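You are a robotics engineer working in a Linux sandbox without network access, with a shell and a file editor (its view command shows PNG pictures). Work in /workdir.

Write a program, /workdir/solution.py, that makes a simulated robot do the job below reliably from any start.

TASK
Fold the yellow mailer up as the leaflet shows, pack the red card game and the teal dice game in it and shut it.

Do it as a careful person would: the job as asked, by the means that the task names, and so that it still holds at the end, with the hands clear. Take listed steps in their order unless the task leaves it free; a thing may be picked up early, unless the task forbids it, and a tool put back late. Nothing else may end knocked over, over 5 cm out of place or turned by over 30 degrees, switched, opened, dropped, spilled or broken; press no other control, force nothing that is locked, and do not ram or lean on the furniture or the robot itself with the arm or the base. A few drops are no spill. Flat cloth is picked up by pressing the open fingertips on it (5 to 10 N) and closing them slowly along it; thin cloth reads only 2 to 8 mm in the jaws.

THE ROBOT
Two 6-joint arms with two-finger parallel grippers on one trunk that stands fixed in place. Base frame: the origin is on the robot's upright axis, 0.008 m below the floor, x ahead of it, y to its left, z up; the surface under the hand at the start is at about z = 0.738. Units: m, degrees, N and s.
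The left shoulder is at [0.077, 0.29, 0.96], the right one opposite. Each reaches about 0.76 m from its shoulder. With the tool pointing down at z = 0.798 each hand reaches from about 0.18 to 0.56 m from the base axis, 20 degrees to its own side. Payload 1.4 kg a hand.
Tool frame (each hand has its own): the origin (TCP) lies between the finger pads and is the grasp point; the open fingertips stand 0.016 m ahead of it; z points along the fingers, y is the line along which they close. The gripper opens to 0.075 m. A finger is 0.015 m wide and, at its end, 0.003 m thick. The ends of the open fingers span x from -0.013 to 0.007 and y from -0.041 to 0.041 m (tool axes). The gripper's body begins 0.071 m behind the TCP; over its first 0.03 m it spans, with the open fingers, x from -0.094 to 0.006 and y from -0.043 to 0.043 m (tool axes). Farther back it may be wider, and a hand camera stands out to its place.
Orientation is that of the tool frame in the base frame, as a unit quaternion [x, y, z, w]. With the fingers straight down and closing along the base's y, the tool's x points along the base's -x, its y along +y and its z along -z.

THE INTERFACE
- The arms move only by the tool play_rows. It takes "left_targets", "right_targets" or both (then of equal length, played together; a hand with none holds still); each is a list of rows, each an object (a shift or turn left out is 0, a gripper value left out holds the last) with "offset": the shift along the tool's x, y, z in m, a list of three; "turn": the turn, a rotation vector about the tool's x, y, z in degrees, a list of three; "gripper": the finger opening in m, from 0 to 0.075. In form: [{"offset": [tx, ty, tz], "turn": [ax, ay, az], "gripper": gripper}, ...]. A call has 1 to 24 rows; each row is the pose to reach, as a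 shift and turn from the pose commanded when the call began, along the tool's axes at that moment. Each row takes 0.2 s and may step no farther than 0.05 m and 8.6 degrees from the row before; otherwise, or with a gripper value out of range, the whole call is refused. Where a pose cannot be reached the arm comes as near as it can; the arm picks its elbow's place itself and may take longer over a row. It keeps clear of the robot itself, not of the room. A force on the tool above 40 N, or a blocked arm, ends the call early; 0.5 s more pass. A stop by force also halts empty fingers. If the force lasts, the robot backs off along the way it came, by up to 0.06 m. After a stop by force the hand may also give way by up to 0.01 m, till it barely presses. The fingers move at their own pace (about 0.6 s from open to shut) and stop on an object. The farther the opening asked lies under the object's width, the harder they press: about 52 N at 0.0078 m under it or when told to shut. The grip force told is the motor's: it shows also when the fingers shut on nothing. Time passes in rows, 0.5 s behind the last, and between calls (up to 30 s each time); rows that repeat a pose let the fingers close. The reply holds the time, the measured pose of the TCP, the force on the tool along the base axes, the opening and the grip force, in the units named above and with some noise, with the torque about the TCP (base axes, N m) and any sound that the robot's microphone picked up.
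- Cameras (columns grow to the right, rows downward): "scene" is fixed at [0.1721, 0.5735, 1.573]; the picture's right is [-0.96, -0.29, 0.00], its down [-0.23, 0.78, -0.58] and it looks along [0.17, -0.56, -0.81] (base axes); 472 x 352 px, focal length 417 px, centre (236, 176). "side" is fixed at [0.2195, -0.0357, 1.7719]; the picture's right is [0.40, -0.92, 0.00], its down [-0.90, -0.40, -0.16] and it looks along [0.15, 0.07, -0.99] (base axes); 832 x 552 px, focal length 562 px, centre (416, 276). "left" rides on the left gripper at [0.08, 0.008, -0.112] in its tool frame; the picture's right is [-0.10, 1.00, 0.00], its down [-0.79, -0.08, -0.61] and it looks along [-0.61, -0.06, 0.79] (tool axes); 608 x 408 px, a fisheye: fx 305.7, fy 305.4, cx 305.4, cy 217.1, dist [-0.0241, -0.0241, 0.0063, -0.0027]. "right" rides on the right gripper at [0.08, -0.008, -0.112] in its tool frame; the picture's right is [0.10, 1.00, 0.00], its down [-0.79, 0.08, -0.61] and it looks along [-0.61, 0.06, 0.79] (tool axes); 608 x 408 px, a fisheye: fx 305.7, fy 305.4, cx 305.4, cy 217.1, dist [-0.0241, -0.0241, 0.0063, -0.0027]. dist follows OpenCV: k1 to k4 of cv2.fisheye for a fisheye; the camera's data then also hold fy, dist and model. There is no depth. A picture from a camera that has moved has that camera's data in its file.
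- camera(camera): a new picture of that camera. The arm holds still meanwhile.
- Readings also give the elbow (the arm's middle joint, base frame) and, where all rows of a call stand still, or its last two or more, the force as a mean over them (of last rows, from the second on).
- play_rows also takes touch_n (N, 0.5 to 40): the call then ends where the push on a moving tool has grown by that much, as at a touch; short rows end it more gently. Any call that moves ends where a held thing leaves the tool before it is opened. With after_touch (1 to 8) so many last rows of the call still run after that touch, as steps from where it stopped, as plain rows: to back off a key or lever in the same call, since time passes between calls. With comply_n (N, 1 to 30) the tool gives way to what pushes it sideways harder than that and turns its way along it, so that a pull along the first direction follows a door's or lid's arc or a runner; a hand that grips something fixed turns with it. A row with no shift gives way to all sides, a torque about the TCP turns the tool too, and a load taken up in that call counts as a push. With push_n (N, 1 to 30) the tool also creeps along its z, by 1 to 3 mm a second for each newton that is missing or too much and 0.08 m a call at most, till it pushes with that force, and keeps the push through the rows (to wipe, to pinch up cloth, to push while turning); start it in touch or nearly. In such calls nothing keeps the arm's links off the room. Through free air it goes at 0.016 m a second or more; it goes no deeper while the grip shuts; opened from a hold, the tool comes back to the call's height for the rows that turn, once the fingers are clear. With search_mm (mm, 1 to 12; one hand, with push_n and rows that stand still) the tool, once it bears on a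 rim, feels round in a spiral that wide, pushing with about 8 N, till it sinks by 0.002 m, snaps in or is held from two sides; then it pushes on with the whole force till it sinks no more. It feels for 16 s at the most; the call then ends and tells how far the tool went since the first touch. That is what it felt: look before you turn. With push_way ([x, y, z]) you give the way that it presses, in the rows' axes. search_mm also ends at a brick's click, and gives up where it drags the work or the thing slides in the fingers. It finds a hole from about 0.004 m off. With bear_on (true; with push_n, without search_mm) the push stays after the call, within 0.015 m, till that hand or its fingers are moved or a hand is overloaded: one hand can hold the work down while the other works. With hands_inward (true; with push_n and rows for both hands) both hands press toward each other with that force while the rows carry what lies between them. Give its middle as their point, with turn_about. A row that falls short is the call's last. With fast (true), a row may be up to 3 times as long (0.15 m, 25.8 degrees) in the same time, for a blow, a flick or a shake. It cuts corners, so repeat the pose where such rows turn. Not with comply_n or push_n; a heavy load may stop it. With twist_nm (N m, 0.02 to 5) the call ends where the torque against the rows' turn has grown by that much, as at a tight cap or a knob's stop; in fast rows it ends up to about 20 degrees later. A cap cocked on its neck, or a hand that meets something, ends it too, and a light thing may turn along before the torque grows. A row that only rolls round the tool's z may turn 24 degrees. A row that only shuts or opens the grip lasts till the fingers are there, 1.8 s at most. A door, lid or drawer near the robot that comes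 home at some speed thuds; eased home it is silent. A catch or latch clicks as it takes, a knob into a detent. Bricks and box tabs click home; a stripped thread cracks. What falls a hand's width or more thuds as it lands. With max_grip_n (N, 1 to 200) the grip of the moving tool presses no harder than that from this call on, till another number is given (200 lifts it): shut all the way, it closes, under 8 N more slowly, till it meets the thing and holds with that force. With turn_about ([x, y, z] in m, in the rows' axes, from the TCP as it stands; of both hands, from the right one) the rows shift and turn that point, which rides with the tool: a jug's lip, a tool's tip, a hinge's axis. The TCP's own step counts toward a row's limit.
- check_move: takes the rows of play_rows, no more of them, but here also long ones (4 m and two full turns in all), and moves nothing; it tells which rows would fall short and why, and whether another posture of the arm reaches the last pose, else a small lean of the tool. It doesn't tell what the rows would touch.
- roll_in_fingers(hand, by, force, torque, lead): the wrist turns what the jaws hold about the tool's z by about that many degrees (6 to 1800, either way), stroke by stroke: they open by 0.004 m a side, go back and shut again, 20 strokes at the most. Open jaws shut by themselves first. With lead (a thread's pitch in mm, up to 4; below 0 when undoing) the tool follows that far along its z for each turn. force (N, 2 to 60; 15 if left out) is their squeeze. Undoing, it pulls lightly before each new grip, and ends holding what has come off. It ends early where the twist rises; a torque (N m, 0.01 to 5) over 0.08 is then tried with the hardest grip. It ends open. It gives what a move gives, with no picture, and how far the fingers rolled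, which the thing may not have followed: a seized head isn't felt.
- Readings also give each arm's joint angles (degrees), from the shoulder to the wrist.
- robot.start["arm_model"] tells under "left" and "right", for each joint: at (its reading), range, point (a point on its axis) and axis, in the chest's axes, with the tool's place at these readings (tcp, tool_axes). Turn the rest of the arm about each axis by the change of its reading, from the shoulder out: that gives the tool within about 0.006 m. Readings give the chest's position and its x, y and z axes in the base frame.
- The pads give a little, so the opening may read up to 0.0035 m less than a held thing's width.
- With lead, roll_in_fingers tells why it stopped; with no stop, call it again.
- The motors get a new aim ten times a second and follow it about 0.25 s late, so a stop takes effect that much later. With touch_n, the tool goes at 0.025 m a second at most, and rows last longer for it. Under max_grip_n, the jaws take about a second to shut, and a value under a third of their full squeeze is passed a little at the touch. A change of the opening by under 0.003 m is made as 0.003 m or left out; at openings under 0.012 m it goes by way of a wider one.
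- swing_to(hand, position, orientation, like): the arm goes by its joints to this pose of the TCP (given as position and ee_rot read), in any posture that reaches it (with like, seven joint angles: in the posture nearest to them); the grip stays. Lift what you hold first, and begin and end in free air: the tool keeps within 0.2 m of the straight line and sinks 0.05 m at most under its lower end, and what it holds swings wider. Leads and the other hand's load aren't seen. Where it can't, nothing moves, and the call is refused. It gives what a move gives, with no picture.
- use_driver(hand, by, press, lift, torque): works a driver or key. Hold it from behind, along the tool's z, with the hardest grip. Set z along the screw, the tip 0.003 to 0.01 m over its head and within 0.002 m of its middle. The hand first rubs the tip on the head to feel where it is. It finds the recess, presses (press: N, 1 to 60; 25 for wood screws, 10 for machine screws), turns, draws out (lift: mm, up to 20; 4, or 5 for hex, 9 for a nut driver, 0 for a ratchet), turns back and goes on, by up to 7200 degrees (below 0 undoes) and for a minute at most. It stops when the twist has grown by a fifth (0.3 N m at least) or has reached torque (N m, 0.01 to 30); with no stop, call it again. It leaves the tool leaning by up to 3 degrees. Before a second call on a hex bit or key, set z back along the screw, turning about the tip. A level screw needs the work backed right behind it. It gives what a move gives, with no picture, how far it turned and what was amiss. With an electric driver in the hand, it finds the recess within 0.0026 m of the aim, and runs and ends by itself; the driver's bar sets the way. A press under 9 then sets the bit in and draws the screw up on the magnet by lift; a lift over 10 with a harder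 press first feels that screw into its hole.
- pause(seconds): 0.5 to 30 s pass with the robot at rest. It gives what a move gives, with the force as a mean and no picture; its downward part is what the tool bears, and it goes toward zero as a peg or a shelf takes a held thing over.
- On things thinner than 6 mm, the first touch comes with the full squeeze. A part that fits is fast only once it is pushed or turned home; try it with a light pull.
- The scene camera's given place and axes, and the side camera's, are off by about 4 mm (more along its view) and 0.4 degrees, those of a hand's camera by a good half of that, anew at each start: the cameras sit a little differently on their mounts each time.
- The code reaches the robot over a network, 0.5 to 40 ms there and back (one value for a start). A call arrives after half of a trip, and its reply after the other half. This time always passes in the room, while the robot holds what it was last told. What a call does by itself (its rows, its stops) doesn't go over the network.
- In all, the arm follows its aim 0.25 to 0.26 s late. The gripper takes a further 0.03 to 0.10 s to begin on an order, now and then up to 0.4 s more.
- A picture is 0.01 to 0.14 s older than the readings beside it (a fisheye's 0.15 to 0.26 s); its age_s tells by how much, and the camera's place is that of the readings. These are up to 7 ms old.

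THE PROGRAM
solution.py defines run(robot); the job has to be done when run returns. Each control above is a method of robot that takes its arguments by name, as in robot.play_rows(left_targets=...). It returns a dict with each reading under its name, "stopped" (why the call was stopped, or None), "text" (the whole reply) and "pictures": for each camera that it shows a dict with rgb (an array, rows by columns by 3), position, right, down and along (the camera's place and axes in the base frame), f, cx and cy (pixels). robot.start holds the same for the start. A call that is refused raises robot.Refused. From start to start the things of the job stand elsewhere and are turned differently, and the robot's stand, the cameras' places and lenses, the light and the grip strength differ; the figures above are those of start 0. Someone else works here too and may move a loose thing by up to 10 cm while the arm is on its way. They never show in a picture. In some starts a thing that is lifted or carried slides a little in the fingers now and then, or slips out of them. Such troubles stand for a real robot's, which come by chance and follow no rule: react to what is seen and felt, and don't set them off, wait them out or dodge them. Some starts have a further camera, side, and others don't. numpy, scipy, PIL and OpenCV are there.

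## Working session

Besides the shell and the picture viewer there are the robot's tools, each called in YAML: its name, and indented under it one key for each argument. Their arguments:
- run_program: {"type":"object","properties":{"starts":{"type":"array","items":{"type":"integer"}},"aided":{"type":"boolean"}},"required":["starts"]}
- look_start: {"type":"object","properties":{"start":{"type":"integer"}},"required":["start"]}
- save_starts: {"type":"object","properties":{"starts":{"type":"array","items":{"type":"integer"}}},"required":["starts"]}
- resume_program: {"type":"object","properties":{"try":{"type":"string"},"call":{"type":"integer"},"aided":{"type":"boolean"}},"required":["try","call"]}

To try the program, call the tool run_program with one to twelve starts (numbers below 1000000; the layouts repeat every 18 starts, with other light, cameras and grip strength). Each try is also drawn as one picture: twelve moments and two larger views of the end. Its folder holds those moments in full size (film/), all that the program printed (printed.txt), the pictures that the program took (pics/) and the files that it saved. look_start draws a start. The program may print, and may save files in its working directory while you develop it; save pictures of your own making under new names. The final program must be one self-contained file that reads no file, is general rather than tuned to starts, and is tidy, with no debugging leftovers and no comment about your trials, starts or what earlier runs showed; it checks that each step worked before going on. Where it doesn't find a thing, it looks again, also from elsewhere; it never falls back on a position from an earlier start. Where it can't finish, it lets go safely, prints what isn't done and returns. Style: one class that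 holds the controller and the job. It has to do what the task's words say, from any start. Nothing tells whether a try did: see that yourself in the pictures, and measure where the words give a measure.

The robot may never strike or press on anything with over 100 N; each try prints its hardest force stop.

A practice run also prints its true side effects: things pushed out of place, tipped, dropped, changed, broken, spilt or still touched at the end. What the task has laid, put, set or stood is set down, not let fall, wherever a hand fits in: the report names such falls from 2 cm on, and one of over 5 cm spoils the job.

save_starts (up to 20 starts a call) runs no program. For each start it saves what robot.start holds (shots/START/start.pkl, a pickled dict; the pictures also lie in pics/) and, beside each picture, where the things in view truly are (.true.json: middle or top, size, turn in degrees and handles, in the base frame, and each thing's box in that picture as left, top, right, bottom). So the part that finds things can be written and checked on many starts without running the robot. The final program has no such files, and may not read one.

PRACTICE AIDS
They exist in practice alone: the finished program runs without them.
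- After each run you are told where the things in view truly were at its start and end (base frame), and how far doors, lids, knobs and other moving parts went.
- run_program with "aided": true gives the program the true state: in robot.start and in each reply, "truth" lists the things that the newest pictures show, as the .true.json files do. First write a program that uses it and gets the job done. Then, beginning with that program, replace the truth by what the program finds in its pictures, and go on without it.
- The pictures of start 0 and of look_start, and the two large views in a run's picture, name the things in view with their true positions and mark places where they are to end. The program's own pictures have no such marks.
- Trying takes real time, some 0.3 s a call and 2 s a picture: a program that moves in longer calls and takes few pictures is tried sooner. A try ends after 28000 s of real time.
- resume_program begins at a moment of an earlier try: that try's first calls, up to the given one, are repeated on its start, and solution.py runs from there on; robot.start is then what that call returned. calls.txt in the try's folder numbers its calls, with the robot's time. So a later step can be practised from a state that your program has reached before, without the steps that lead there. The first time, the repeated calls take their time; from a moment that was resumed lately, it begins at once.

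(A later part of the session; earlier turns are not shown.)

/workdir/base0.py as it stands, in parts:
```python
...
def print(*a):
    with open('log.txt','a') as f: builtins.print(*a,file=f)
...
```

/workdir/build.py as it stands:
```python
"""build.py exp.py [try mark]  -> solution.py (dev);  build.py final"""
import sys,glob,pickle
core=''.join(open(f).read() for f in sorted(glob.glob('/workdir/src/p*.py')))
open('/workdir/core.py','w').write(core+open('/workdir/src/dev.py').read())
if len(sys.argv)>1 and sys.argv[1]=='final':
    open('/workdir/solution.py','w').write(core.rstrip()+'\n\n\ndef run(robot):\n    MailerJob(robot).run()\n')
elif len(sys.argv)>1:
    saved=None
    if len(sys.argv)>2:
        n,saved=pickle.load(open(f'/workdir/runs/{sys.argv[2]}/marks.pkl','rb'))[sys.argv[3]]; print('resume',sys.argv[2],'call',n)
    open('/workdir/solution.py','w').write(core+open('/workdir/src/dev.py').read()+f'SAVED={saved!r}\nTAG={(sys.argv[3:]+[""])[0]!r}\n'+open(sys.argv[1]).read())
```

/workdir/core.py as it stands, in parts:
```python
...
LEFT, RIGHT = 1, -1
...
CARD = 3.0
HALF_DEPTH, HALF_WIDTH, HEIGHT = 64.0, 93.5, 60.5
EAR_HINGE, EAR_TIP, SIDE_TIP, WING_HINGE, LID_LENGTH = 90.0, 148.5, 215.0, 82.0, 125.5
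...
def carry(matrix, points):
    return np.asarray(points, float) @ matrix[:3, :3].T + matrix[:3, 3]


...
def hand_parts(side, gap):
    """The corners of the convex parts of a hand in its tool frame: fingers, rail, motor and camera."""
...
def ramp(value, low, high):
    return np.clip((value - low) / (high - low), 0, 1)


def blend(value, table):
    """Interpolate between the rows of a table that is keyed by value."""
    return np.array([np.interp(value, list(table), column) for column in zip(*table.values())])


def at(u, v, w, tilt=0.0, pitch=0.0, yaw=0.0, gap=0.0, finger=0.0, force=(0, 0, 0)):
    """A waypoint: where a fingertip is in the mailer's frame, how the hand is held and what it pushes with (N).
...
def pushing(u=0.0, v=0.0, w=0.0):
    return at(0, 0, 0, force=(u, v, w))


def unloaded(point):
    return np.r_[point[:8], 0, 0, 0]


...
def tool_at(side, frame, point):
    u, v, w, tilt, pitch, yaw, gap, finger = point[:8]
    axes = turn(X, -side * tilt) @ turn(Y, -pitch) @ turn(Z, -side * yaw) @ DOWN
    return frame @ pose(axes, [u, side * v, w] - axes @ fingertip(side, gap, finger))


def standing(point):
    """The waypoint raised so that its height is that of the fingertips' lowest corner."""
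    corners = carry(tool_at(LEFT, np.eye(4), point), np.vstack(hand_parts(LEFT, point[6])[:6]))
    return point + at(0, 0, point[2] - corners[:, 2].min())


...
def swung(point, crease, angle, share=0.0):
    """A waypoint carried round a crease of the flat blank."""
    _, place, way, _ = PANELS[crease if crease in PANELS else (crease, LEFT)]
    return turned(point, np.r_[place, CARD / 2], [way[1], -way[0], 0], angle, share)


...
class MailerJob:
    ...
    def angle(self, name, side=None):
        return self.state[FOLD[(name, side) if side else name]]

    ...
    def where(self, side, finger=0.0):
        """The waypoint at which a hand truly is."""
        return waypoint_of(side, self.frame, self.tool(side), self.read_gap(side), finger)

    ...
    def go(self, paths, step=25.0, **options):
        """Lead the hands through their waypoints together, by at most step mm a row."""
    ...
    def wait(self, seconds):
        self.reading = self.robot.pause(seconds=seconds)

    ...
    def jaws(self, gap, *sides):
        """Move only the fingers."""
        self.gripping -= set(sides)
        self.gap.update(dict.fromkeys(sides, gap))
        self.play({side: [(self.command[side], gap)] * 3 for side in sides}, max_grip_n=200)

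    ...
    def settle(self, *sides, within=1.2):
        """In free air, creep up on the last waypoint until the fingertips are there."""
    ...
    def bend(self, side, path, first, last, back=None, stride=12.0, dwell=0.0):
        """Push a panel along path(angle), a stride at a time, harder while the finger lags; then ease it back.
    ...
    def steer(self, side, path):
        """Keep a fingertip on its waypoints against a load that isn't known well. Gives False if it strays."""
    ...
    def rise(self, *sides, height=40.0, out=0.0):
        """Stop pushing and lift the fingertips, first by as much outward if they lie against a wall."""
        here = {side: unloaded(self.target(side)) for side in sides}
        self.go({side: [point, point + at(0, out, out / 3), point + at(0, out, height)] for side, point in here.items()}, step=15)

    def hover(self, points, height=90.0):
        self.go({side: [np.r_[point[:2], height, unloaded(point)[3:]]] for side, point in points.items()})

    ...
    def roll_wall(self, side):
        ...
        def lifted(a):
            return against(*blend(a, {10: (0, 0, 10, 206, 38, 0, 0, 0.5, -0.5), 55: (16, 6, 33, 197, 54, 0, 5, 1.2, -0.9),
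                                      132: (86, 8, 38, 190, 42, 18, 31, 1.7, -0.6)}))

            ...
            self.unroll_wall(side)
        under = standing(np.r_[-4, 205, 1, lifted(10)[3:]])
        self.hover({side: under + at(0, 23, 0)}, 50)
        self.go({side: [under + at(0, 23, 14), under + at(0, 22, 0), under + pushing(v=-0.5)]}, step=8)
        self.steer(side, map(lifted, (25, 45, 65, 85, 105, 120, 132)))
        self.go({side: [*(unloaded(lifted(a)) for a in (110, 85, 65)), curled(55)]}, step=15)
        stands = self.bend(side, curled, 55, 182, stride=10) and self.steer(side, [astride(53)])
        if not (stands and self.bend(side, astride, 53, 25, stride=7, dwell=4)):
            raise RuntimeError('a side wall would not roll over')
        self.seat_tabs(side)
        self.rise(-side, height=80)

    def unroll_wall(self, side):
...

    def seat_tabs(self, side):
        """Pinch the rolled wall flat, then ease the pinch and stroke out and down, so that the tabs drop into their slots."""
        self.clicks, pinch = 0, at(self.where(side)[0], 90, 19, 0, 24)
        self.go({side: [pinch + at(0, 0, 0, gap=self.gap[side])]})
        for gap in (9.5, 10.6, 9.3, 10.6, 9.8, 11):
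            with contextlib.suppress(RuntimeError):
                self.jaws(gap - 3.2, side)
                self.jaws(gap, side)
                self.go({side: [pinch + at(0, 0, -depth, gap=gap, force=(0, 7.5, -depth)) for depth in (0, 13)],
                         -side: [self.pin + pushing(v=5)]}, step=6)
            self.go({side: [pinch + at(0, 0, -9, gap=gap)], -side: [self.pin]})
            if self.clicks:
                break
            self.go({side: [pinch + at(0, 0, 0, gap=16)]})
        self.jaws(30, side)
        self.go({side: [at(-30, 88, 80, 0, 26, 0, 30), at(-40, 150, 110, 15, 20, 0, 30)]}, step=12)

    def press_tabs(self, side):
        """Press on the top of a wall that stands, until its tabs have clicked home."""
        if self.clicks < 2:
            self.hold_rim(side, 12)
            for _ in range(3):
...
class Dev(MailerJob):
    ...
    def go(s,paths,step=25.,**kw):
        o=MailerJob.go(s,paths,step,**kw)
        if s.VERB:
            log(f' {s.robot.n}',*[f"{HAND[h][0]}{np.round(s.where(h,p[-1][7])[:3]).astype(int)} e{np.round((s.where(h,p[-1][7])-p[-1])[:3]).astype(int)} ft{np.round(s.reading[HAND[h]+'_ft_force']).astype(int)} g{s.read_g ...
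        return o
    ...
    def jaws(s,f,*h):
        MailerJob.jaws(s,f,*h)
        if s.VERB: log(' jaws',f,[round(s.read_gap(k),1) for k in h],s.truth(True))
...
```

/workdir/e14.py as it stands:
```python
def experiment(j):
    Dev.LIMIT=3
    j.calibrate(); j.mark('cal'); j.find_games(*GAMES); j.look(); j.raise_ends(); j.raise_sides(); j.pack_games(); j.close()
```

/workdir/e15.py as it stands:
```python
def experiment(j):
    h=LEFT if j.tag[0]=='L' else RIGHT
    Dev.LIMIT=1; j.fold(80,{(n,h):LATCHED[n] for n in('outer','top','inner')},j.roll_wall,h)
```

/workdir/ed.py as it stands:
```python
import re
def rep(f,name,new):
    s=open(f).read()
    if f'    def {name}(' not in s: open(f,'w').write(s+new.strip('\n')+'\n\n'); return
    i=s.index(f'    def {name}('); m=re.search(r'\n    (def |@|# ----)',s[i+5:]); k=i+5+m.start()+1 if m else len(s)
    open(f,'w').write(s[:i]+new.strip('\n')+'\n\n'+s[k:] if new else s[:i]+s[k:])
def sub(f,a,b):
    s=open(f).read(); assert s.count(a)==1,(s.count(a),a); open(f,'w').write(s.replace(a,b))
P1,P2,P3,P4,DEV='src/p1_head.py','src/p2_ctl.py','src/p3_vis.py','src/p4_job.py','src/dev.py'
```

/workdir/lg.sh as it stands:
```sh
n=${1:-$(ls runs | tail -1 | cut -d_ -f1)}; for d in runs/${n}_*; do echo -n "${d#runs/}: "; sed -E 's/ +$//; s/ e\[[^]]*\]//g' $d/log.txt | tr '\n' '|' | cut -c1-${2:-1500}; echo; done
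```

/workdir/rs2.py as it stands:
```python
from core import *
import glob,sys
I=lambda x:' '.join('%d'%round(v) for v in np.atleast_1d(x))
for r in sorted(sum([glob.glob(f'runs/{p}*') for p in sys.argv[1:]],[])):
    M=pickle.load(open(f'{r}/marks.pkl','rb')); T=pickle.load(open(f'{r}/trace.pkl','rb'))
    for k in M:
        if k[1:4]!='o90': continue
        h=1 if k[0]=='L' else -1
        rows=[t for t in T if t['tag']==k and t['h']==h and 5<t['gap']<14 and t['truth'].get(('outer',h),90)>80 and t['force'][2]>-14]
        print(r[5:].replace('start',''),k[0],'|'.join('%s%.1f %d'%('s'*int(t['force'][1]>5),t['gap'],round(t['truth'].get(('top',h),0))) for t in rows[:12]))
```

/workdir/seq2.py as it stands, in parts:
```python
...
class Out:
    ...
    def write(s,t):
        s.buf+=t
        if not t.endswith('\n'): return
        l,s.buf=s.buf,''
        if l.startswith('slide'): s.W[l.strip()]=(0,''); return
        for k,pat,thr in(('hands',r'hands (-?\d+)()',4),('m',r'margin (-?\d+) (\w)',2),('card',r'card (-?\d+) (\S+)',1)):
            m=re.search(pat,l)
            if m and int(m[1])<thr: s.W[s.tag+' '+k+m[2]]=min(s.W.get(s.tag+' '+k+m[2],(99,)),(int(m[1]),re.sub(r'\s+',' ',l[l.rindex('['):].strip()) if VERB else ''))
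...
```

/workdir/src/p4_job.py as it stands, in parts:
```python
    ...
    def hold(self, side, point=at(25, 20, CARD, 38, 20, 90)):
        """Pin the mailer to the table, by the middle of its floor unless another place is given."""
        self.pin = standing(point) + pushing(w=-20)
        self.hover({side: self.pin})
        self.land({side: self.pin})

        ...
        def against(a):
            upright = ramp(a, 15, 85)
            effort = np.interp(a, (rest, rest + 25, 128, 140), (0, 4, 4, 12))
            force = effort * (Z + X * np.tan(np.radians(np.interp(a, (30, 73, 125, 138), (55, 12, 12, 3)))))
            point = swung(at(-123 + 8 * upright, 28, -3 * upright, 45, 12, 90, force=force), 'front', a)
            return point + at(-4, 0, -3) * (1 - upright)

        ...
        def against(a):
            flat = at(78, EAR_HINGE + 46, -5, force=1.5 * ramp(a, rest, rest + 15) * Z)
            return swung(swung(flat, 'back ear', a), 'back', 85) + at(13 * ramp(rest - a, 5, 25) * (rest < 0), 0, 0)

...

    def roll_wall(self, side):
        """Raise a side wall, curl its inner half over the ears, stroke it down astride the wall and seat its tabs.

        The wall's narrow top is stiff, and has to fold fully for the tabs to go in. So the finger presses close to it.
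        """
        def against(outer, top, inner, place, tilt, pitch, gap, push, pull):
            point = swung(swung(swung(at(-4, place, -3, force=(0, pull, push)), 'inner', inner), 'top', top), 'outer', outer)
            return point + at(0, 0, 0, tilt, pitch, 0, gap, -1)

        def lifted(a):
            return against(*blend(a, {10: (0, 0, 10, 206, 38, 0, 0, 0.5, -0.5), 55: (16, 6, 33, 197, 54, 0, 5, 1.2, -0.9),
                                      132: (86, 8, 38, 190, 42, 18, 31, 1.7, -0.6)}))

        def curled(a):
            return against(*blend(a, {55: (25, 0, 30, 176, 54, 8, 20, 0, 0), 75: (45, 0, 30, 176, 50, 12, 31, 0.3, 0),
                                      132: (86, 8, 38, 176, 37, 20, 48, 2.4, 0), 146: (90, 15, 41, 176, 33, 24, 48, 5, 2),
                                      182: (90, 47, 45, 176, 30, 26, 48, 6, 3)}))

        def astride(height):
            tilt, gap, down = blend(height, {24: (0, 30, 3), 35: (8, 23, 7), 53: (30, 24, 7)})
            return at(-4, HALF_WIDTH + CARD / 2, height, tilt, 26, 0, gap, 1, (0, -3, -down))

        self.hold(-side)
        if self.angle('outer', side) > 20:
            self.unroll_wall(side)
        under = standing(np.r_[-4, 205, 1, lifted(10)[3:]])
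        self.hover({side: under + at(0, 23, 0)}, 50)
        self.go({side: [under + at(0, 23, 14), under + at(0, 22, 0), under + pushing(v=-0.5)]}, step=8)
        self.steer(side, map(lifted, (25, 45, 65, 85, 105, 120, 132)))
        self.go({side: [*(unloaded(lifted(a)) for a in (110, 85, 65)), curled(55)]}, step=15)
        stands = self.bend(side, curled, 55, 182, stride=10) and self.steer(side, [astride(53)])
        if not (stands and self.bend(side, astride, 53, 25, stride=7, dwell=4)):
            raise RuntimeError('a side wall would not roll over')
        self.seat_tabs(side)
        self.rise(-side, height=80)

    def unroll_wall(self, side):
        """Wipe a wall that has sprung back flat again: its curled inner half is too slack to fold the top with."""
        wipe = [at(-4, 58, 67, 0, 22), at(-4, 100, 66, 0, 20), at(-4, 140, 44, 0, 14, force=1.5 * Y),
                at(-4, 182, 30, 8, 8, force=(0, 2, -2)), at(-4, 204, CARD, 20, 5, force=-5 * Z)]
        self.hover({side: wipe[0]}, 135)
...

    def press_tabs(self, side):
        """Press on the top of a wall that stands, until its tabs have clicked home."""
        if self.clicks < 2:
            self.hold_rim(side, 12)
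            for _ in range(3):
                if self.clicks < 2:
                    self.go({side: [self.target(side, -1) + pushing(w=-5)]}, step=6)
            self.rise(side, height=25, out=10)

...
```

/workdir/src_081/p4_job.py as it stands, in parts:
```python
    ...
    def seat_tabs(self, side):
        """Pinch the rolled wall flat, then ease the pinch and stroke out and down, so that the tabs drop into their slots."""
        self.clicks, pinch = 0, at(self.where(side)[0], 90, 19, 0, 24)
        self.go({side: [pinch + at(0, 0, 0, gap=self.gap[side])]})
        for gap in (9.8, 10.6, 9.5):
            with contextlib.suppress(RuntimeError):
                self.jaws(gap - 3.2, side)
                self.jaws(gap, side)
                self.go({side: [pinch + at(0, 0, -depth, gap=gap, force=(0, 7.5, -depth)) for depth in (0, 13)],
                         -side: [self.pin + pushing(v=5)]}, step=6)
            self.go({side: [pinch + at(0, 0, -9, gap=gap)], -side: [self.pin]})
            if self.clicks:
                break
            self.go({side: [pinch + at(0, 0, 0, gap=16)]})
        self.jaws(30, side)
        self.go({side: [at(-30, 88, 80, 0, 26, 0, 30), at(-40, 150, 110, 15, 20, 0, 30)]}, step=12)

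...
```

```bash
cd /workdir && cat > /tmp/a.py <<'E'
from ed import *
s=open(P4).read()
a=s.index("        def curled(a):"); b=s.index("        under = standing(np.r_[-4, 205")
s=s[:a]+'''        def curled(a):
            outer, top, *rest = blend(a, {45: (15, 0, 54, 6, 12, 0, 0), 75: (45, 0, 50, 12, 31, 0.3, 0), 132: (86, 8, 37, 20, 31, 2.4, 0),
                                          146: (90, 15, 33, 24, 31, 85 / lever, 2), 182: (90, 47, 30, 26, 30, 100 / lever, 3)})
            return against(outer, top, a - outer - top, 159 + lever, *rest)

        def astride(height):
            tilt, gap, down = blend(height, {24: (0, 30, 3), 35: (8, lever + 7, 7), 53: (30, lever + 8, 120 / lever)})
            return at(-4, HALF_WIDTH + CARD / 2, height, tilt, 26, 0, gap, 1, (0, -3, -down))

        sprung = self.angle('outer', side) > 20
        lever = 10 if sprung else 16
        self.hold(-side)
        if sprung:
            self.unroll_wall(side)
'''+s[b:]
s=s.replace("curled(55)]}, step=15)","curled(45)], -side: [self.pin + pushing(v=-3)]}, step=15)").replace("curled, 55, 182","curled, 45, 182")
open(P4,'w').write(s)
E
PYTHONPATH=. python /tmp/a.py; python build.py e15.py 081_start33 "Lo90'"
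```

```text
resume 081_start33 call 361
```

resume_program:
  try: "081_start33"
  call: 361
  aided: true

```text
start 33: the program ran to its end; ended at 628 s after 52 calls; force stops 0; side effects: none; picture: runs/087_start33/film.png
truly, at the start (base frame, m): yellow mailer middle [0.302, -0.163, 0.731], turned -89.0 degrees; red card game middle [0.454, 0.216, 0.741], turned -172.0 degrees; yellow mailer inside top [0.306, -0.163, 0.733], turned -89.0 degrees; teal dice game middle [0.364, -0.436, 0.742], turned 93.0 degrees; yellow mailer right outer wall middle [0.303, -0.286, 0.731], turned to 0.0 degrees (shut 90.0, open 0.0); yellow mailer right wall top middle [0.303, -0.319, 0.731], turned to 0.0 degrees (shut 90.0, open 0.0); yellow mailer right inner wall middle [0.304, -0.351, 0.731], turned to 0.0 degrees (shut 90.0, open 0.0); yellow mailer right back ear middle [0.395, -0.281, 0.731], turned to 0.0 degrees (shut 90.0, open 0.0); yellow mailer right front ear middle [0.211, -0.283, 0.731], turned to 0.0 degrees (shut 90.0, open 0.0); yellow mailer back wall middle [0.396, -0.162, 0.731], turned to -0.0 degrees (shut 90.0, open 0.0); yellow mailer front wall middle [0.209, -0.164, 0.731], turned to 0.0 degrees (shut 90.0, open 0.0); yellow mailer right lid wing middle [0.49, -0.265, 0.731], turned to 0.0 degrees (shut 90.0, open 0.0); yellow mailer lid middle [0.487, -0.162, 0.731], turned to -0.0 degrees (shut 90.0, open 0.0); yellow mailer left outer wall middle [0.301, -0.04, 0.731], turned to 0.0 degrees (shut 90.0, open 0.0); yellow mailer left back ear middle [0.393, -0.044, 0.731], turned to 0.0 degrees (shut 90.0, open 0.0); yellow mailer left front ear middle [0.209, -0.046, 0.731], turned to -0.0 degrees (shut 90.0,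 open 0.0)
truly, at the end (base frame, m): yellow mailer middle [0.372, -0.046, 0.731], turned -96.0 degrees; red card game middle [0.454, 0.216, 0.741], turned -172.0 degrees; yellow mailer inside top [0.376, -0.046, 0.733], turned -96.0 degrees; teal dice game middle [0.364, -0.436, 0.742], turned 93.0 degrees; yellow mailer right lid wing middle [0.456, -0.159, 0.847], turned to 10.4 degrees (shut 90.0, open 0.0); yellow mailer left lid wing middle [0.482, 0.046, 0.845], turned to 0.0 degrees (shut 90.0, open 0.0); yellow mailer left inner wall middle [0.384, 0.067, 0.804], turned to 75.3 degrees (shut 90.0, open 0.0); yellow mailer left wall top middle [0.386, 0.085, 0.78], turned to 8.5 degrees (shut 90.0, open 0.0); yellow mailer right front ear middle [0.281, -0.152, 0.759], turned to -27.4 degrees (shut 90.0, open 0.0); yellow mailer lid middle [0.47, -0.057, 0.843], turned to -29.9 degrees (shut 90.0, open 0.0); yellow mailer right inner wall middle [0.351, -0.232, 0.74], turned to 17.4 degrees (shut 90.0, open 0.0); yellow mailer left outer wall middle [0.384, 0.065, 0.754], turned to 51.2 degrees (shut 90.0, open 0.0); yellow mailer tuck flap middle [0.516, -0.062, 0.918], turned to 0.1 degrees (shut 90.0, open 0.0); yellow mailer right back ear middle [0.442, -0.166, 0.759], turned to -38.8 degrees (shut 90.0, open 0.0); yellow mailer right outer wall middle [0.358, -0.168, 0.731], turned to 0.6 degrees (shut 90.0, open 0.0); yellow mailer right wall top middle [0.354, -0.201, 0.732], turned to -1.2 degrees (shut 90.0, open 0.0)
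truly, parts that move: yellow mailer right outer wall turns from 90 (shut) to 0 (open) degrees: 0 at the start, 0 to 0.6 on the way, 0.6 at the end; yellow mailer right wall top turns from 90 (shut) to 0 (open) degrees: 0 at the start, -1.2 to 0 on the way, -1.2 at the end; yellow mailer right inner wall turns from 90 (shut) to 0 (open) degrees: 0 at the start, 0 to 17.4 on the way, 17.4 at the end; yellow mailer right back ear turns from 90 (shut) to 0 (open) degrees: 0 at the start, -38.8 to 0 on the way, -38.8 at the end; yellow mailer right front ear turns from 90 (shut) to 0 (open) degrees: 0 at the start, -27.4 to 0 on the way, -27.4 at the end; yellow mailer back wall turns from 90 (shut) to 0 (open) degrees: -0 at the start, -0 to 88.8 on the way, 88.3 at the end; yellow mailer front wall turns from 90 (shut) to 0 (open) degrees: 0 at the start, 0 to 89.2 on the way, 88.3 at the end; yellow mailer right lid wing turns from 90 (shut) to 0 (open) degrees: 0 at the start, 0 to 10.4 on the way, 10.4 at the end
```

```bash
cd /workdir && cat runs/087_start33/log.txt | cut -c1-100; python tr.py 087_start33 383 412 -1 1 | cut -d' ' -f1,3-5,17- | grep =
```

```text
  FAIL Lo90 397 a side wall would not roll over ['roll_wall']
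413 Lo=51 Lt=47/8! Li=33/75! ag0.92x4 at[367 -53 -7]d[-20 26 1]
EXC SystemError('halt Lo90') ['experiment:1582', 'fold:1408', 'insist:1549', 'insist:1398', 'attempt
END t 627.6 calls 413 lid=-30 Lo=51 Lt=9 Li=75 Ro=1 Rt=-1 Ri=17 Rfe=-27 Rbe=-39 Rw=10 M[372 -46 731]
383 -4 168 21 g10 M=392 -72 731 -7 0
387 -3 149 52 g27 Lo=31
388 -3 142 60 g30 Lo=39
389 -3 131 67 g30 Lt=24 Lo=48
390 -3 120 70 g30 Lt=28 Li=40 Lo=55 Lw=0
391 -4 110 73 g30 Lt=30 Li=43 Lo=62
392 -4 100 75 g30 Lt=32 Lo=70 Lfe=88
393 -7 82 76 g30 Lt=35 Li=47 Lo=82 Lbe=88
394 -11 76 64 g29 Lt=38 Li=83 Lo=77 Lbe=94
395 -11 77 63 g21 Lt=-15 Li=136 Lo=83 back=87
396 -26 73 29 g21 Lfe=90 Lo=90 Li=131 Lt=32 Lbe=90
400 -49 98 89 g21 Li=79 Lt=9 Lfe=88 Lo=67 Lbe=88 M=372 -45 731 -7 0
406 -126 123 221 g75 Rw=10 Li=75 tuck=0 Ri=17 Lo=51
```

```bash
cd /workdir && cat > /tmp/a.py <<'E'
from ed import *
rep(P4,'unroll_wall','')
s=open(P4).read()
a=s.index("        def curled(a):"); b=s.index("            raise RuntimeError('a side wall would")
s=s[:a]+'''        def curled(a):
            return against(*blend(a, {50: (20, 0, 30, 175, 54, 7, 16, 0, 0), 75: (45, 0, 30, 175, 50, 12, 31, 0.3, 0),
                                      132: (86, 8, 38, 175, 37, 20, 31, 2.4, 0), 146: (90, 15, 41, 175, 33, 24, 31, 5, 2),
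                                      182: (90, 47, 45, 175, 30, 26, 31, 6, 3)}))

        def behind(a):
            return swung(at(-4, 143, -3, 55, 18, 0, 50, 1, 3 * ramp(a, rest - 10, 90) * Z), 'outer', a)

        def astride(height):
            tilt, gap, down = blend(height, {24: (0, 30, 3), 35: (8, 23, 7), 53: (30, 24, 7)})
            return at(-4, HALF_WIDTH + CARD / 2, height, tilt, 26, 0, gap, 1, (0, -3, -down))

        rest = self.angle('outer', side)
        self.hold(-side)
        if rest < 35:
            under = standing(np.r_[-4, 205, 1, lifted(10)[3:]])
            self.hover({side: under + at(0, 23, 0)}, 50)
            self.go({side: [under + at(0, 23, 14), under + at(0, 22, 0), under + pushing(v=-0.5)]}, step=8)
            self.steer(side, map(lifted, (25, 45, 65, 85, 105, 120, 132)))
            self.go({side: [unloaded(lifted(a)) for a in (110, 85, 65)]}, step=15)
        else:
            self.hover({side: curled(50) + at(0, 15, 0)})
        rolled_before = self.angle('top', side) + self.angle('inner', side) > 70
        path, first, last = (behind, max(rest, 45) - 20, 92) if rolled_before else (curled, 50, 182)
        self.go({side: [path(first)], -side: [self.pin + pushing(v=-3)]}, step=12)
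        stands = self.bend(side, path, first, last, stride=10) and self.steer(side, [astride(53)])
        if not (stands and self.bend(side, astride, 53, 25, stride=7, dwell=4)):
'''+s[b:]
s=s.replace("        self.seat_tabs(side)\n        self.rise(-side, height=80)\n","        self.seat_tabs(side)\n")
open(P4,'w').write(s)
rep(P4,'seat_tabs','''    def seat_tabs(self, side):
        """Pinch the rolled wall flat and ease the pinch; the other hand then presses on its top till both tabs click."""
        self.clicks, pinch, top = 0, at(self.where(side)[0], EAR_HINGE, 19, 0, 24), at(12, -EAR_HINGE, HEIGHT + CARD, 50, 4, 90)
        self.go({side: [pinch + at(0, 0, 0, gap=self.gap[side])], -side: [self.pin]})
        self.jaws(6.3, side)
        self.rise(-side, height=75)
        top = standing(top)
        self.go({-side: [top + at(0, 0, 14)]}, step=15)
        self.settle(-side)
        for gap, force in ((9.5, 16), (10.4, 24), (9.5, 28)):
            with contextlib.suppress(RuntimeError):
                self.jaws(gap - 3.2, side)
                self.jaws(gap, side)
                self.go({-side: [top, top + pushing(w=-force)]}, step=6)
            self.go({-side: [top + at(0, 0, 14)]}, step=15)
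            if self.clicks > 1:
                break
        self.go({-side: [top + at(0, 110, 40)]})
        self.jaws(30, side)
        self.go({side: [at(-30, 88, 80, 0, 26, 0, 30), at(-40, 150, 110, 15, 20, 0, 30)]}, step=12)
''')
E
PYTHONPATH=. python /tmp/a.py; sed -n 237,247p src/p1_head.py; cat d.sh; python build.py; python - <<'E'
from core import *
for top in (at(12, -90, 63.5, 50, 4, 90),at(12, -90, 63.5, 50, 4, 0),at(12, -90, 63.5, 65, 0, 0)):
    p=standing(top); c=carry(tool_at(LEFT,np.eye(4),p),np.vstack(hand_parts(LEFT,0)[:6])); print(p[:3],c[np.argsort(c[:,2])[:4]].round().tolist())
E
```

```text
def hand_parts(side, gap):
    """The corners of the convex parts of a hand in its tool frame: fingers, rail, motor and camera."""
    def block(xs, ys, zs):
        return np.array([(x, y, z) for x in xs for y in ys for z in zs], float)

    levels = ((16, -5, 3), (-6, -27, 6.5), (-45, -92, 20), (-58, -92, 22))
    parts = [np.vstack([block((6, back), (jaw * gap / 2, jaw * (gap / 2 + thick)), [z]) for z, back, thick in pair])
             for jaw in (1, -1) for pair in zip(levels, levels[1:])]
    return parts + [block((-94, 6), (-43, 43), (-58, -80)), block((-72, -16), (-28, 28), (-80, -195)),
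                    block((64, 98), (side * 7 - 17, side * 7 + 17), (-104, -136))]

python build.py; (python seq2.py $1 $3 > /tmp/a &  python seq2.py $2 $3 > /tmp/b; wait); cat /tmp/a /tmp/b | sed -E 's/(; [LR]be card[LR]w |; [LR]fe cardfront -1|; ([LR]w|tuck) cardlid -1|; slide card[^ ]* -?[0-9]*)(\[[^]]*\])?//g'
[ 12.  -90.   68.2] [[9.0, -86.0, 64.0], [12.0, -86.0, 64.0], [12.0, -86.0, 64.0], [15.0, -86.0, 64.0]]
[ 12.  -90.   66.1] [[6.0, -88.0, 64.0], [17.0, -88.0, 64.0], [6.0, -90.0, 66.0], [6.0, -90.0, 66.0]]
[ 12.  -90.   66.2] [[6.0, -89.0, 63.0], [17.0, -89.0, 63.0], [6.0, -90.0, 66.0], [17.0, -90.0, 66.0]]
```

```bash
cd /workdir && cat > /tmp/a.py <<'E'
from ed import *
old=open('src_081/p4_job.py').read(); a=old.index("    def seat_tabs"); b=old.index("    def press_tabs")
rep(P4,'seat_tabs',old[a:b].replace("(9.8, 10.6, 9.5)","(9.5, 10.6, 9.3, 10.6)")+'''    def reseat_wall(self, side):
        """Set a wall that has sprung back upright and press on its top, while the other hand sweeps its inner half home."""
        def behind(a):
            return swung(at(-15, 143, -3, 58, 12, 0, 50, 1, 3 * ramp(a, rest - 10, 90) * Z), 'outer', a)

        rest = self.angle('outer', side)
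        rim, foot = at(-15, HALF_WIDTH + CARD, 52, 72, 8, 0, 20, 1, -3 * Y), at(-22, -84, 16, 35, 14)
        self.hold(-side)
        self.hover({side: behind(rest - 20)})
        self.go({side: [behind(rest - 20)]}, step=12)
        self.bend(side, behind, rest - 20, 92)
        self.steer(side, [rim + at(0, 0, 0, gap=20), rim])
        self.go({side: [rim + at(0, 0, -7), rim + at(0, 0, -7, force=(0, -2, -22))]}, step=6)
        self.rise(-side, height=110)
        self.go({-side: [foot + at(0, 70, 90), foot + at(0, 70, 16)]}, step=15)
        self.clicks = 0
        self.go({-side: [foot + at(0, 25, 4, force=-2 * Y), foot + pushing(v=-4), foot + pushing(v=-8)]}, step=6)
        self.rise(-side, height=110, out=50)
        self.rise(side, height=25, out=10)

''')
s=open(P4).read()
a=s.index("        def behind(a):\n            return swung(at(-4, 143"); b=s.index("        def astride(height)"); s=s[:a]+s[b:]
a=s.index("        rolled_before ="); b=s.index("        if not (stands and")
s=s[:a]+'''        self.go({side: [curled(50)], -side: [self.pin + pushing(v=-3)]}, step=12)
        stands = self.bend(side, curled, 50, 182, stride=10) and self.steer(side, [astride(53)])
'''+s[b:]
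s=s.replace('''        rest = self.angle('outer', side)
        self.hold(-side)
        if rest < 35:''','''        raised = self.angle('outer', side) > 35
        if raised and self.angle('top', side) + self.angle('inner', side) > 70:
            return self.reseat_wall(side)
        self.hold(-side)
        if not raised:''').replace("        self.seat_tabs(side)\n","        self.seat_tabs(side)\n        self.rise(-side, height=80)\n")
open(P4,'w').write(s)
E
PYTHONPATH=. python /tmp/a.py; python build.py e15.py 081_start33 "Lo90'"
```

```text
resume 081_start33 call 361
```

resume_program:
  try: "081_start33"
  call: 361
  aided: true

```text
start 33: the program ran to its end; ended at 597 s after 26 calls; force stops 0; side effects: none; picture: runs/088_start33/film.png
truly, at the start (base frame, m): yellow mailer middle [0.302, -0.163, 0.731], turned -89.0 degrees; red card game middle [0.454, 0.216, 0.741], turned -172.0 degrees; yellow mailer inside top [0.306, -0.163, 0.733], turned -89.0 degrees; teal dice game middle [0.364, -0.436, 0.742], turned 93.0 degrees; yellow mailer right outer wall middle [0.303, -0.286, 0.731], turned to 0.0 degrees (shut 90.0, open 0.0); yellow mailer right wall top middle [0.303, -0.319, 0.731], turned to 0.0 degrees (shut 90.0, open 0.0); yellow mailer right inner wall middle [0.304, -0.351, 0.731], turned to 0.0 degrees (shut 90.0, open 0.0); yellow mailer right back ear middle [0.395, -0.281, 0.731], turned to 0.0 degrees (shut 90.0, open 0.0); yellow mailer right front ear middle [0.211, -0.283, 0.731], turned to 0.0 degrees (shut 90.0, open 0.0); yellow mailer back wall middle [0.396, -0.162, 0.731], turned to -0.0 degrees (shut 90.0, open 0.0); yellow mailer front wall middle [0.209, -0.164, 0.731], turned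 to 0.0 degrees (shut 90.0, open 0.0); yellow mailer right lid wing middle [0.49, -0.265, 0.731], turned to 0.0 degrees (shut 90.0, open 0.0); yellow mailer lid middle [0.487, -0.162, 0.731], turned to -0.0 degrees (shut 90.0, open 0.0); yellow mailer left outer wall middle [0.301, -0.04, 0.731], turned to 0.0 degrees (shut 90.0, open 0.0); yellow mailer left back ear middle [0.393, -0.044, 0.731], turned to 0.0 degrees (shut 90.0, open 0.0); yellow mailer left front ear middle [0.209, -0.046, 0.731], turned to -0.0 degrees (shut 90.0, open 0.0)
truly, at the end (base frame, m): yellow mailer middle [0.392, -0.089, 0.731], turned -93.0 degrees; red card game middle [0.454, 0.216, 0.741], turned -172.0 degrees; yellow mailer inside top [0.396, -0.089, 0.733], turned -93.0 degrees; teal dice game middle [0.364, -0.436, 0.742], turned 93.0 degrees; yellow mailer right lid wing middle [0.488, -0.199, 0.845], turned to 10.4 degrees (shut 90.0, open 0.0); yellow mailer right front ear middle [0.308, -0.2, 0.759], turned to -27.4 degrees (shut 90.0, open 0.0); yellow mailer left wall top middle [0.4, 0.039, 0.781], turned to 53.5 degrees (shut 90.0, open 0.0); yellow mailer left lid wing middle [0.504, 0.008, 0.843], turned to 0.0 degrees (shut 90.0, open 0.0); yellow mailer left inner wall middle [0.398, 0.01, 0.79], turned to 63.4 degrees (shut 90.0, open 0.0); yellow mailer front wall middle [0.328, -0.085, 0.76], turned to 88.8 degrees (shut 90.0, open 0.0); yellow mailer lid middle [0.497, -0.095, 0.841], turned to -29.1 degrees (shut 90.0, open 0.0); yellow mailer right outer wall middle [0.385, -0.212, 0.731], turned to 0.1 degrees (shut 90.0, open 0.0); yellow mailer tuck flap middle [0.546, -0.098, 0.914], turned to 0.1 degrees (shut 90.0, open 0.0); yellow mailer left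 outer wall middle [0.399, 0.022, 0.754], turned to 51.9 degrees (shut 90.0, open 0.0); yellow mailer right wall top middle [0.383, -0.245, 0.731], turned to -1.2 degrees (shut 90.0, open 0.0); yellow mailer left front ear middle [0.362, 0.005, 0.76], turned to 86.2 degrees (shut 90.0, open 0.0)
truly, parts that move: yellow mailer right outer wall turns from 90 (shut) to 0 (open) degrees: 0 at the start, 0 to 0.4 on the way, 0.1 at the end; yellow mailer right wall top turns from 90 (shut) to 0 (open) degrees: 0 at the start, -1.2 to 0 on the way, -1.2 at the end; yellow mailer right inner wall turns from 90 (shut) to 0 (open) degrees: 0 at the start, 0 to 17.2 on the way, 17.2 at the end; yellow mailer right back ear turns from 90 (shut) to 0 (open) degrees: 0 at the start, -38.8 to 0 on the way, -38.8 at the end; yellow mailer right front ear turns from 90 (shut) to 0 (open) degrees: 0 at the start, -27.4 to 0 on the way, -27.4 at the end; yellow mailer back wall turns from 90 (shut) to 0 (open) degrees: -0 at the start, -0 to 85.7 on the way, 84.8 at the end; yellow mailer front wall turns from 90 (shut) to 0 (open) degrees: 0 at the start, 0 to 89.2 on the way, 88.8 at the end; yellow mailer right lid wing turns from 90 (shut) to 0 (open) degrees: 0 at the start, 0 to 10.4 on the way, 10.4 at the end
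```

```bash
cd /workdir && cat runs/088_start33/log.txt | cut -c1-100; python tr.py 088_start33 372 386 -1 | cut -c1-90
```

```text
387 Lo=51 Lt=54 Li=65 ag0.91x4 at[387 -96 -4]d[0 -17 3]
EXC SystemError('halt Lo90') ['experiment:1596', 'fold:1422', 'insist:1563', 'insist:1412', 'attempt
END t 597.3 calls 387 front=89 lid=-29 Lo=52 Lt=54 Li=63 Lfe=86 Rt=-1 Rfe=-27 Rw=10 M[392 -89 731] -
Lo90 [387.1 -79.3 730.7  -7.7]
372 l -15 78 92 72 7 1 e 0 -6 2 F 0 -3 0 g40 M=392 -72 731 -7 0
373 l -14 86 72 72 8 0 e 1 -4 1 F 0 -2 0 g20 lid=-29
374 l -19 84 65 73 7 -1 e -4 -6 0 F 0 -5 -22 g22 Lt=84 Lo=87 Li=55
375 r 25 19 117 38 20 91 e 0 -1 0 F 0 0 0 g0 Lt=87 Rw=10 tuck=0
376 r -22 -14 33 35 14 0 e 0 0 1 F 0 0 0 g0 Lt=91 M=392 -72 733 -7 1
377 r -14 -71 22 34 15 -1 e 8 13 6 F 0 -8 0 g0 Li=66 Lt=95 Lo=89
378 r -22 -33 125 35 14 0 e 0 1 -1 F 0 0 0 g0
379 l -16 100 87 72 8 0 e -1 0 -2 F 0 0 0 g20 Lt=54 Li=63 Lo=52 Lfe=86 Lbe=86 M=392 -89 73
380 l -124 124 222 27 19 57 e 0 1 1 F 0 0 0 g75 Ri=17
380 r -15 116 197 23 0 89 e 0 1 -1 F 0 0 0 g75
384 l -58 173 220 32 7 79 e 0 0 -1 F 0 0 0 g75
384 r -74 87 204 21 13 59 e 0 1 1 F 0 0 0 g75
```

```bash
cd /workdir && cat > /tmp/a.py <<'E'
from ed import *
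rep(P4,'reseat_wall','')
rep(P4,'roll_wall','''    def roll_wall(self, side):
        """Bring a side wall up, stroke its inner half down with the fingers astride the wall, and seat its tabs."""
        def astride(height):
            tilt, gap, down = blend(height, {24: (0, 30, 3), 35: (8, 23, 7), 53: (30, 24, 7)})
            return at(-4, HALF_WIDTH + CARD / 2, height, tilt, 26, 0, gap, 1, (0, -3, -down))

        self.hold(-side)
        sprung = self.angle('outer', side) > 35 and self.angle('top', side) + self.angle('inner', side) > 70
        (self.refold_wall if sprung else self.curl_wall)(side)
        if not (self.steer(side, [astride(53)]) and self.bend(side, astride, 53, 25, stride=7, dwell=4)):
            raise RuntimeError('a side wall would not roll over')
        self.seat_tabs(side)
        self.rise(-side, height=80)

    def curl_wall(self, side):
        """Raise a side wall by its edge, ease off, and curl it over the ears by pressing close to its stiff, narrow top."""
        def against(outer, top, inner, place, tilt, pitch, gap, push, pull):
            point = swung(swung(swung(at(-4, place, -3, force=(0, pull, push)), 'inner', inner), 'top', top), 'outer', outer)
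            return point + at(0, 0, 0, tilt, pitch, 0, gap, -1)

        def lifted(a):
            return against(*blend(a, {10: (0, 0, 10, 206, 38, 0, 0, 0.5, -0.5), 55: (16, 6, 33, 197, 54, 0, 5, 1.2, -0.9),
                                      132: (86, 8, 38, 190, 42, 18, 31, 1.7, -0.6)}))

        def curled(a):
            return against(*blend(a, {50: (20, 0, 30, 175, 54, 7, 16, 0, 0), 75: (45, 0, 30, 175, 50, 12, 31, 0.3, 0),
                                      132: (86, 8, 38, 175, 37, 20, 31, 2.4, 0), 146: (90, 15, 41, 175, 33, 24, 31, 5, 2),
                                      182: (90, 47, 45, 175, 30, 26, 31, 6, 3)}))

        if self.angle('outer', side) < 35:
            under = standing(np.r_[-4, 205, 1, lifted(10)[3:]])
            self.hover({side: under + at(0, 23, 0)}, 50)
            self.go({side: [under + at(0, 23, 14), under + at(0, 22, 0), under + pushing(v=-0.5)]}, step=8)
            self.steer(side, map(lifted, (25, 45, 65, 85, 105, 120, 132)))
            self.go({side: [unloaded(lifted(a)) for a in (110, 85, 65)]}, step=15)
        else:
            self.hover({side: curled(50) + at(0, 15, 0)})
        self.go({side: [curled(50)], -side: [self.pin + pushing(v=-3)]}, step=12)
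        if not self.bend(side, curled, 50, 182, stride=10):
            raise RuntimeError('a side wall would not rise')

    def refold_wall(self, side):
        """Set a wall that has sprung back upright and press its top right over, as the tabs only go in after that."""
        def behind(a):
            return swung(at(-15, 143, -3, 58, 12, 0, 50, 1, 3 * ramp(a, rest - 10, 90) * Z), 'outer', a)

        rest, rim = self.angle('outer', side), at(-15, HALF_WIDTH + CARD, 52, 72, 8, 0, 20, 1, -3 * Y)
        self.hover({side: behind(rest - 20)})
        self.go({side: [behind(rest - 20)]}, step=12)
        self.bend(side, behind, rest - 20, 92)
        self.steer(side, [rim + at(0, 0, 0, gap=20), rim])
        self.go({side: [rim + at(0, 0, -7), rim + at(0, 0, -7, force=(0, -2, -26))]}, step=6)
        self.wait(8)
        self.go({side: [rim]}, step=8)
''')
E
PYTHONPATH=. python /tmp/a.py; python build.py e15.py 081_start33 "Lo90'"
```

```text
resume 081_start33 call 361
```

resume_program:
  try: "081_start33"
  call: 361
  aided: true

```text
start 33: the program ran to its end; ended at 601 s after 32 calls; force stops 0; side effects: none; picture: runs/089_start33/film.png
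truly, at the start (base frame, m): yellow mailer middle [0.302, -0.163, 0.731], turned -89.0 degrees; red card game middle [0.454, 0.216, 0.741], turned -172.0 degrees; yellow mailer inside top [0.306, -0.163, 0.733], turned -89.0 degrees; teal dice game middle [0.364, -0.436, 0.742], turned 93.0 degrees; yellow mailer right outer wall middle [0.303, -0.286, 0.731], turned to 0.0 degrees (shut 90.0, open 0.0); yellow mailer right wall top middle [0.303, -0.319, 0.731], turned to 0.0 degrees (shut 90.0, open 0.0); yellow mailer right inner wall middle [0.304, -0.351, 0.731], turned to 0.0 degrees (shut 90.0, open 0.0); yellow mailer right back ear middle [0.395, -0.281, 0.731], turned to 0.0 degrees (shut 90.0, open 0.0); yellow mailer right front ear middle [0.211, -0.283, 0.731], turned to 0.0 degrees (shut 90.0, open 0.0); yellow mailer back wall middle [0.396, -0.162, 0.731], turned to -0.0 degrees (shut 90.0, open 0.0); yellow mailer front wall middle [0.209, -0.164, 0.731], turned to 0.0 degrees (shut 90.0, open 0.0); yellow mailer right lid wing middle [0.49, -0.265, 0.731], turned to 0.0 degrees (shut 90.0, open 0.0); yellow mailer lid middle [0.487, -0.162, 0.731], turned to -0.0 degrees (shut 90.0, open 0.0); yellow mailer left outer wall middle [0.301, -0.04, 0.731], turned to 0.0 degrees (shut 90.0, open 0.0); yellow mailer left back ear middle [0.393, -0.044, 0.731], turned to 0.0 degrees (shut 90.0, open 0.0); yellow mailer left front ear middle [0.209, -0.046, 0.731], turned to -0.0 degrees (shut 90.0, open 0.0)
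truly, at the end (base frame, m): yellow mailer middle [0.393, -0.072, 0.731], turned -97.0 degrees; red card game middle [0.454, 0.216, 0.741], turned -172.0 degrees; yellow mailer inside top [0.397, -0.072, 0.733], turned -97.0 degrees; teal dice game middle [0.364, -0.436, 0.742], turned 93.0 degrees; yellow mailer right lid wing middle [0.481, -0.186, 0.846], turned to 10.4 degrees (shut 90.0, open 0.0); yellow mailer right front ear middle [0.302, -0.177, 0.759], turned to -27.4 degrees (shut 90.0, open 0.0); yellow mailer left wall top middle [0.408, 0.057, 0.781], turned to 50.2 degrees (shut 90.0, open 0.0); yellow mailer left lid wing middle [0.508, 0.02, 0.843], turned to 0.0 degrees (shut 90.0, open 0.0); yellow mailer left inner wall middle [0.404, 0.028, 0.79], turned to 67.2 degrees (shut 90.0, open 0.0); yellow mailer lid middle [0.495, -0.084, 0.842], turned to -28.9 degrees (shut 90.0, open 0.0); yellow mailer front wall middle [0.329, -0.064, 0.76], turned to 88.8 degrees (shut 90.0, open 0.0); yellow mailer right outer wall middle [0.378, -0.194, 0.731], turned to 0.3 degrees (shut 90.0, open 0.0); yellow mailer right wall top middle [0.375, -0.226, 0.731], turned to -1.2 degrees (shut 90.0, open 0.0); yellow mailer left outer wall middle [0.406, 0.039, 0.754], turned to 51.8 degrees (shut 90.0, open 0.0); yellow mailer right inner wall middle [0.371, -0.257, 0.739], turned to 17.1 degrees (shut 90.0, open 0.0); yellow mailer left front ear middle [0.368, 0.024, 0.76], turned to 86.2 degrees (shut 90.0, open 0.0)
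truly, parts that move: yellow mailer right outer wall turns from 90 (shut) to 0 (open) degrees: 0 at the start, 0 to 0.4 on the way, 0.3 at the end; yellow mailer right wall top turns from 90 (shut) to 0 (open) degrees: 0 at the start, -1.2 to 0 on the way, -1.2 at the end; yellow mailer right inner wall turns from 90 (shut) to 0 (open) degrees: 0 at the start, 0 to 17.1 on the way, 17.1 at the end; yellow mailer right back ear turns from 90 (shut) to 0 (open) degrees: 0 at the start, -38.8 to 0 on the way, -38.8 at the end; yellow mailer right front ear turns from 90 (shut) to 0 (open) degrees: 0 at the start, -27.4 to 0 on the way, -27.4 at the end; yellow mailer back wall turns from 90 (shut) to 0 (open) degrees: -0 at the start, -0 to 85.7 on the way, 85.5 at the end; yellow mailer front wall turns from 90 (shut) to 0 (open) degrees: 0 at the start, 0 to 89.2 on the way, 88.8 at the end; yellow mailer right lid wing turns from 90 (shut) to 0 (open) degrees: 0 at the start, 0 to 10.4 on the way, 10.4 at the end
```

```bash
cd /workdir && cat runs/089_start33/log.txt | cut -c1-100; python rs2.py 089; python build.py e14.py; cat lg2.sh
```

```text
  FAIL Lo90 377 a side wall would not roll over ['roll_wall']
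393 Lo=52 Lt=56/50! Li=63 ag0.92x4 
EXC SystemError('halt Lo90') ['experiment:1590', 'fold:1416', 'insist:1557', 'insist:1406', 'attempt
END t 601.4 calls 393 front=89 lid=-29 Lo=52 Lt=50 Li=67 Lfe=86 Rt=-1 Ri=17 Rfe=-27 Rw=10 M[393 -72 
089_33 L 
089_33 L 
./lg.sh $1 2500 | sed -E 's/END t.*//; s/[0-9]+ heard //g; s/STOP [0-9]+ . left the\|//g; s/click, click/cc/g; s/\|[0-9]+ /|/g; s/ ?at\[[^]]*\]d\[[^]]*\]/@/g; s/\[[-0-9 ]*\]m/m/g; s/ \[[-0-9. ]*\]//g; s/'"'"'//g'
```

```bash
cd /workdir && python tr.py 089_start33 373 379 1 1 | cut -c1-90
```

```text
Lo90 [387.1 -79.3 730.7  -7.7]
373 l -14 92 53 72 8 0 e 1 -4 1 F 0 -2 0 g20 M=392 -72 731 -7 0
374 l -21 91 41 73 6 -1 e -6 -5 -3 F 0 -5 -26 g23 Lt=83 Lo=86 Li=48
376 l -16 92 51 73 7 0 e -1 -4 -1 F 0 -3 0 g20 Lt=50 Lo=88 Li=54
377 l -19 93 38 29 23 -1 e -15 -2 -15 F 0 -3 -7 g23 Lt=67 Li=83
378 l -18 95 38 29 22 -1 e 0 3 -1 F 0 0 0 g23
379 l -19 95 38 29 22 -1 e 0 2 -1 F 0 0 0 g23
```

```bash
cd /workdir && cat > /tmp/a.py <<'E'
from ed import *
sub(P4,"        if not (self.steer(side, [astride(53)]) and self.bend(side, astride, 53, 25, stride=7, dwell=4)):\n","        self.go({side: [astride(53)]}, step=8)\n        self.bend(side, astride, 53, 25, stride=7, dwell=4)\n        if self.where(side)[2] > 35:\n")
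sub(P4,"gap, 1, (0, -3, -down))","gap, 1, (0, -3, -down / (1 + sprung)))")
E
PYTHONPATH=. python /tmp/a.py; python build.py e15.py 081_start33 "Lo90'"
```

```text
resume 081_start33 call 361
```

resume_program:
  try: "081_start33"
  call: 361
  aided: true

```text
start 33: the program ran to its end; ended at 638 s after 49 calls; force stops 0; side effects: none; picture: runs/090_start33/film.png
truly, at the start (base frame, m): yellow mailer middle [0.302, -0.163, 0.731], turned -89.0 degrees; red card game middle [0.454, 0.216, 0.741], turned -172.0 degrees; yellow mailer inside top [0.306, -0.163, 0.733], turned -89.0 degrees; teal dice game middle [0.364, -0.436, 0.742], turned 93.0 degrees; yellow mailer right outer wall middle [0.303, -0.286, 0.731], turned to 0.0 degrees (shut 90.0, open 0.0); yellow mailer right wall top middle [0.303, -0.319, 0.731], turned to 0.0 degrees (shut 90.0, open 0.0); yellow mailer right inner wall middle [0.304, -0.351, 0.731], turned to 0.0 degrees (shut 90.0, open 0.0); yellow mailer right back ear middle [0.395, -0.281, 0.731], turned to 0.0 degrees (shut 90.0, open 0.0); yellow mailer right front ear middle [0.211, -0.283, 0.731], turned to 0.0 degrees (shut 90.0, open 0.0); yellow mailer back wall middle [0.396, -0.162, 0.731], turned to -0.0 degrees (shut 90.0, open 0.0); yellow mailer front wall middle [0.209, -0.164, 0.731], turned to 0.0 degrees (shut 90.0, open 0.0); yellow mailer right lid wing middle [0.49, -0.265, 0.731], turned to 0.0 degrees (shut 90.0, open 0.0); yellow mailer lid middle [0.487, -0.162, 0.731], turned to -0.0 degrees (shut 90.0, open 0.0); yellow mailer left outer wall middle [0.301, -0.04, 0.731], turned to 0.0 degrees (shut 90.0, open 0.0); yellow mailer left back ear middle [0.393, -0.044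, 0.731], turned to 0.0 degrees (shut 90.0, open 0.0); yellow mailer left front ear middle [0.209, -0.046, 0.731], turned to -0.0 degrees (shut 90.0, open 0.0)
truly, at the end (base frame, m): yellow mailer middle [0.393, -0.071, 0.731], turned -97.0 degrees; red card game middle [0.454, 0.216, 0.741], turned -172.0 degrees; yellow mailer inside top [0.397, -0.072, 0.733], turned -97.0 degrees; teal dice game middle [0.364, -0.436, 0.742], turned 93.0 degrees; yellow mailer right lid wing middle [0.48, -0.186, 0.846], turned to 10.4 degrees (shut 90.0, open 0.0); yellow mailer lid middle [0.495, -0.083, 0.842], turned to -29.0 degrees (shut 90.0, open 0.0); yellow mailer tuck flap middle [0.543, -0.089, 0.916], turned to 0.1 degrees (shut 90.0, open 0.0); yellow mailer right back ear middle [0.463, -0.193, 0.758], turned to -38.8 degrees (shut 90.0, open 0.0); yellow mailer left wall top middle [0.403, 0.018, 0.791], turned to 78.1 degrees (shut 90.0, open 0.0); yellow mailer right front ear middle [0.301, -0.176, 0.759], turned to -27.4 degrees (shut 90.0, open 0.0); yellow mailer right outer wall middle [0.378, -0.193, 0.731], turned to 0.3 degrees (shut 90.0, open 0.0); yellow mailer right inner wall middle [0.37, -0.257, 0.739], turned to 17.2 degrees (shut 90.0, open 0.0); yellow mailer right wall top middle [0.374, -0.226, 0.731], turned to -1.2 degrees (shut 90.0, open 0.0); yellow mailer left front ear middle [0.367, 0.023, 0.76], turned to 89.6 degrees (shut 90.0, open 0.0); yellow mailer back wall middle [0.458, -0.079, 0.761], turned to 85.5 degrees (shut 90.0, open 0.0); yellow mailer left outer wall middle [0.404, 0.022, 0.761], turned to 89.6 degrees (shut 90.0, open 0.0)
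truly, parts that move: yellow mailer right outer wall turns from 90 (shut) to 0 (open) degrees: 0 at the start, 0 to 0.4 on the way, 0.3 at the end; yellow mailer right wall top turns from 90 (shut) to 0 (open) degrees: 0 at the start, -1.2 to 0 on the way, -1.2 at the end; yellow mailer right inner wall turns from 90 (shut) to 0 (open) degrees: 0 at the start, 0 to 17.2 on the way, 17.2 at the end; yellow mailer right back ear turns from 90 (shut) to 0 (open) degrees: 0 at the start, -38.8 to 0 on the way, -38.8 at the end; yellow mailer right front ear turns from 90 (shut) to 0 (open) degrees: 0 at the start, -27.4 to 0 on the way, -27.4 at the end; yellow mailer back wall turns from 90 (shut) to 0 (open) degrees: -0 at the start, -0 to 85.7 on the way, 85.5 at the end; yellow mailer front wall turns from 90 (shut) to 0 (open) degrees: 0 at the start, 0 to 89.2 on the way, 88.3 at the end; yellow mailer right lid wing turns from 90 (shut) to 0 (open) degrees: 0 at the start, 0 to 10.4 on the way, 10.4 at the end
```

```bash
cd /workdir && cat runs/090_start33/log.txt | cut -c1-100; python rs2.py 090; python build.py e14.py
```

```text
410 Lo=90 
END t 638.2 calls 410 back=86 lid=-29 Rt=-1 Ri=17 Rfe=-27 Rbe=-39 Rw=10 M[393 -71 731] -7 red[454 21
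090_33 L 8.7 73|9.6 74|s9.9 78|9.6 77|9.0 77|10.9 76|s11.8 78|10.9 78|8.7 77|9.6 77|s9.9 78|9.6 78
```

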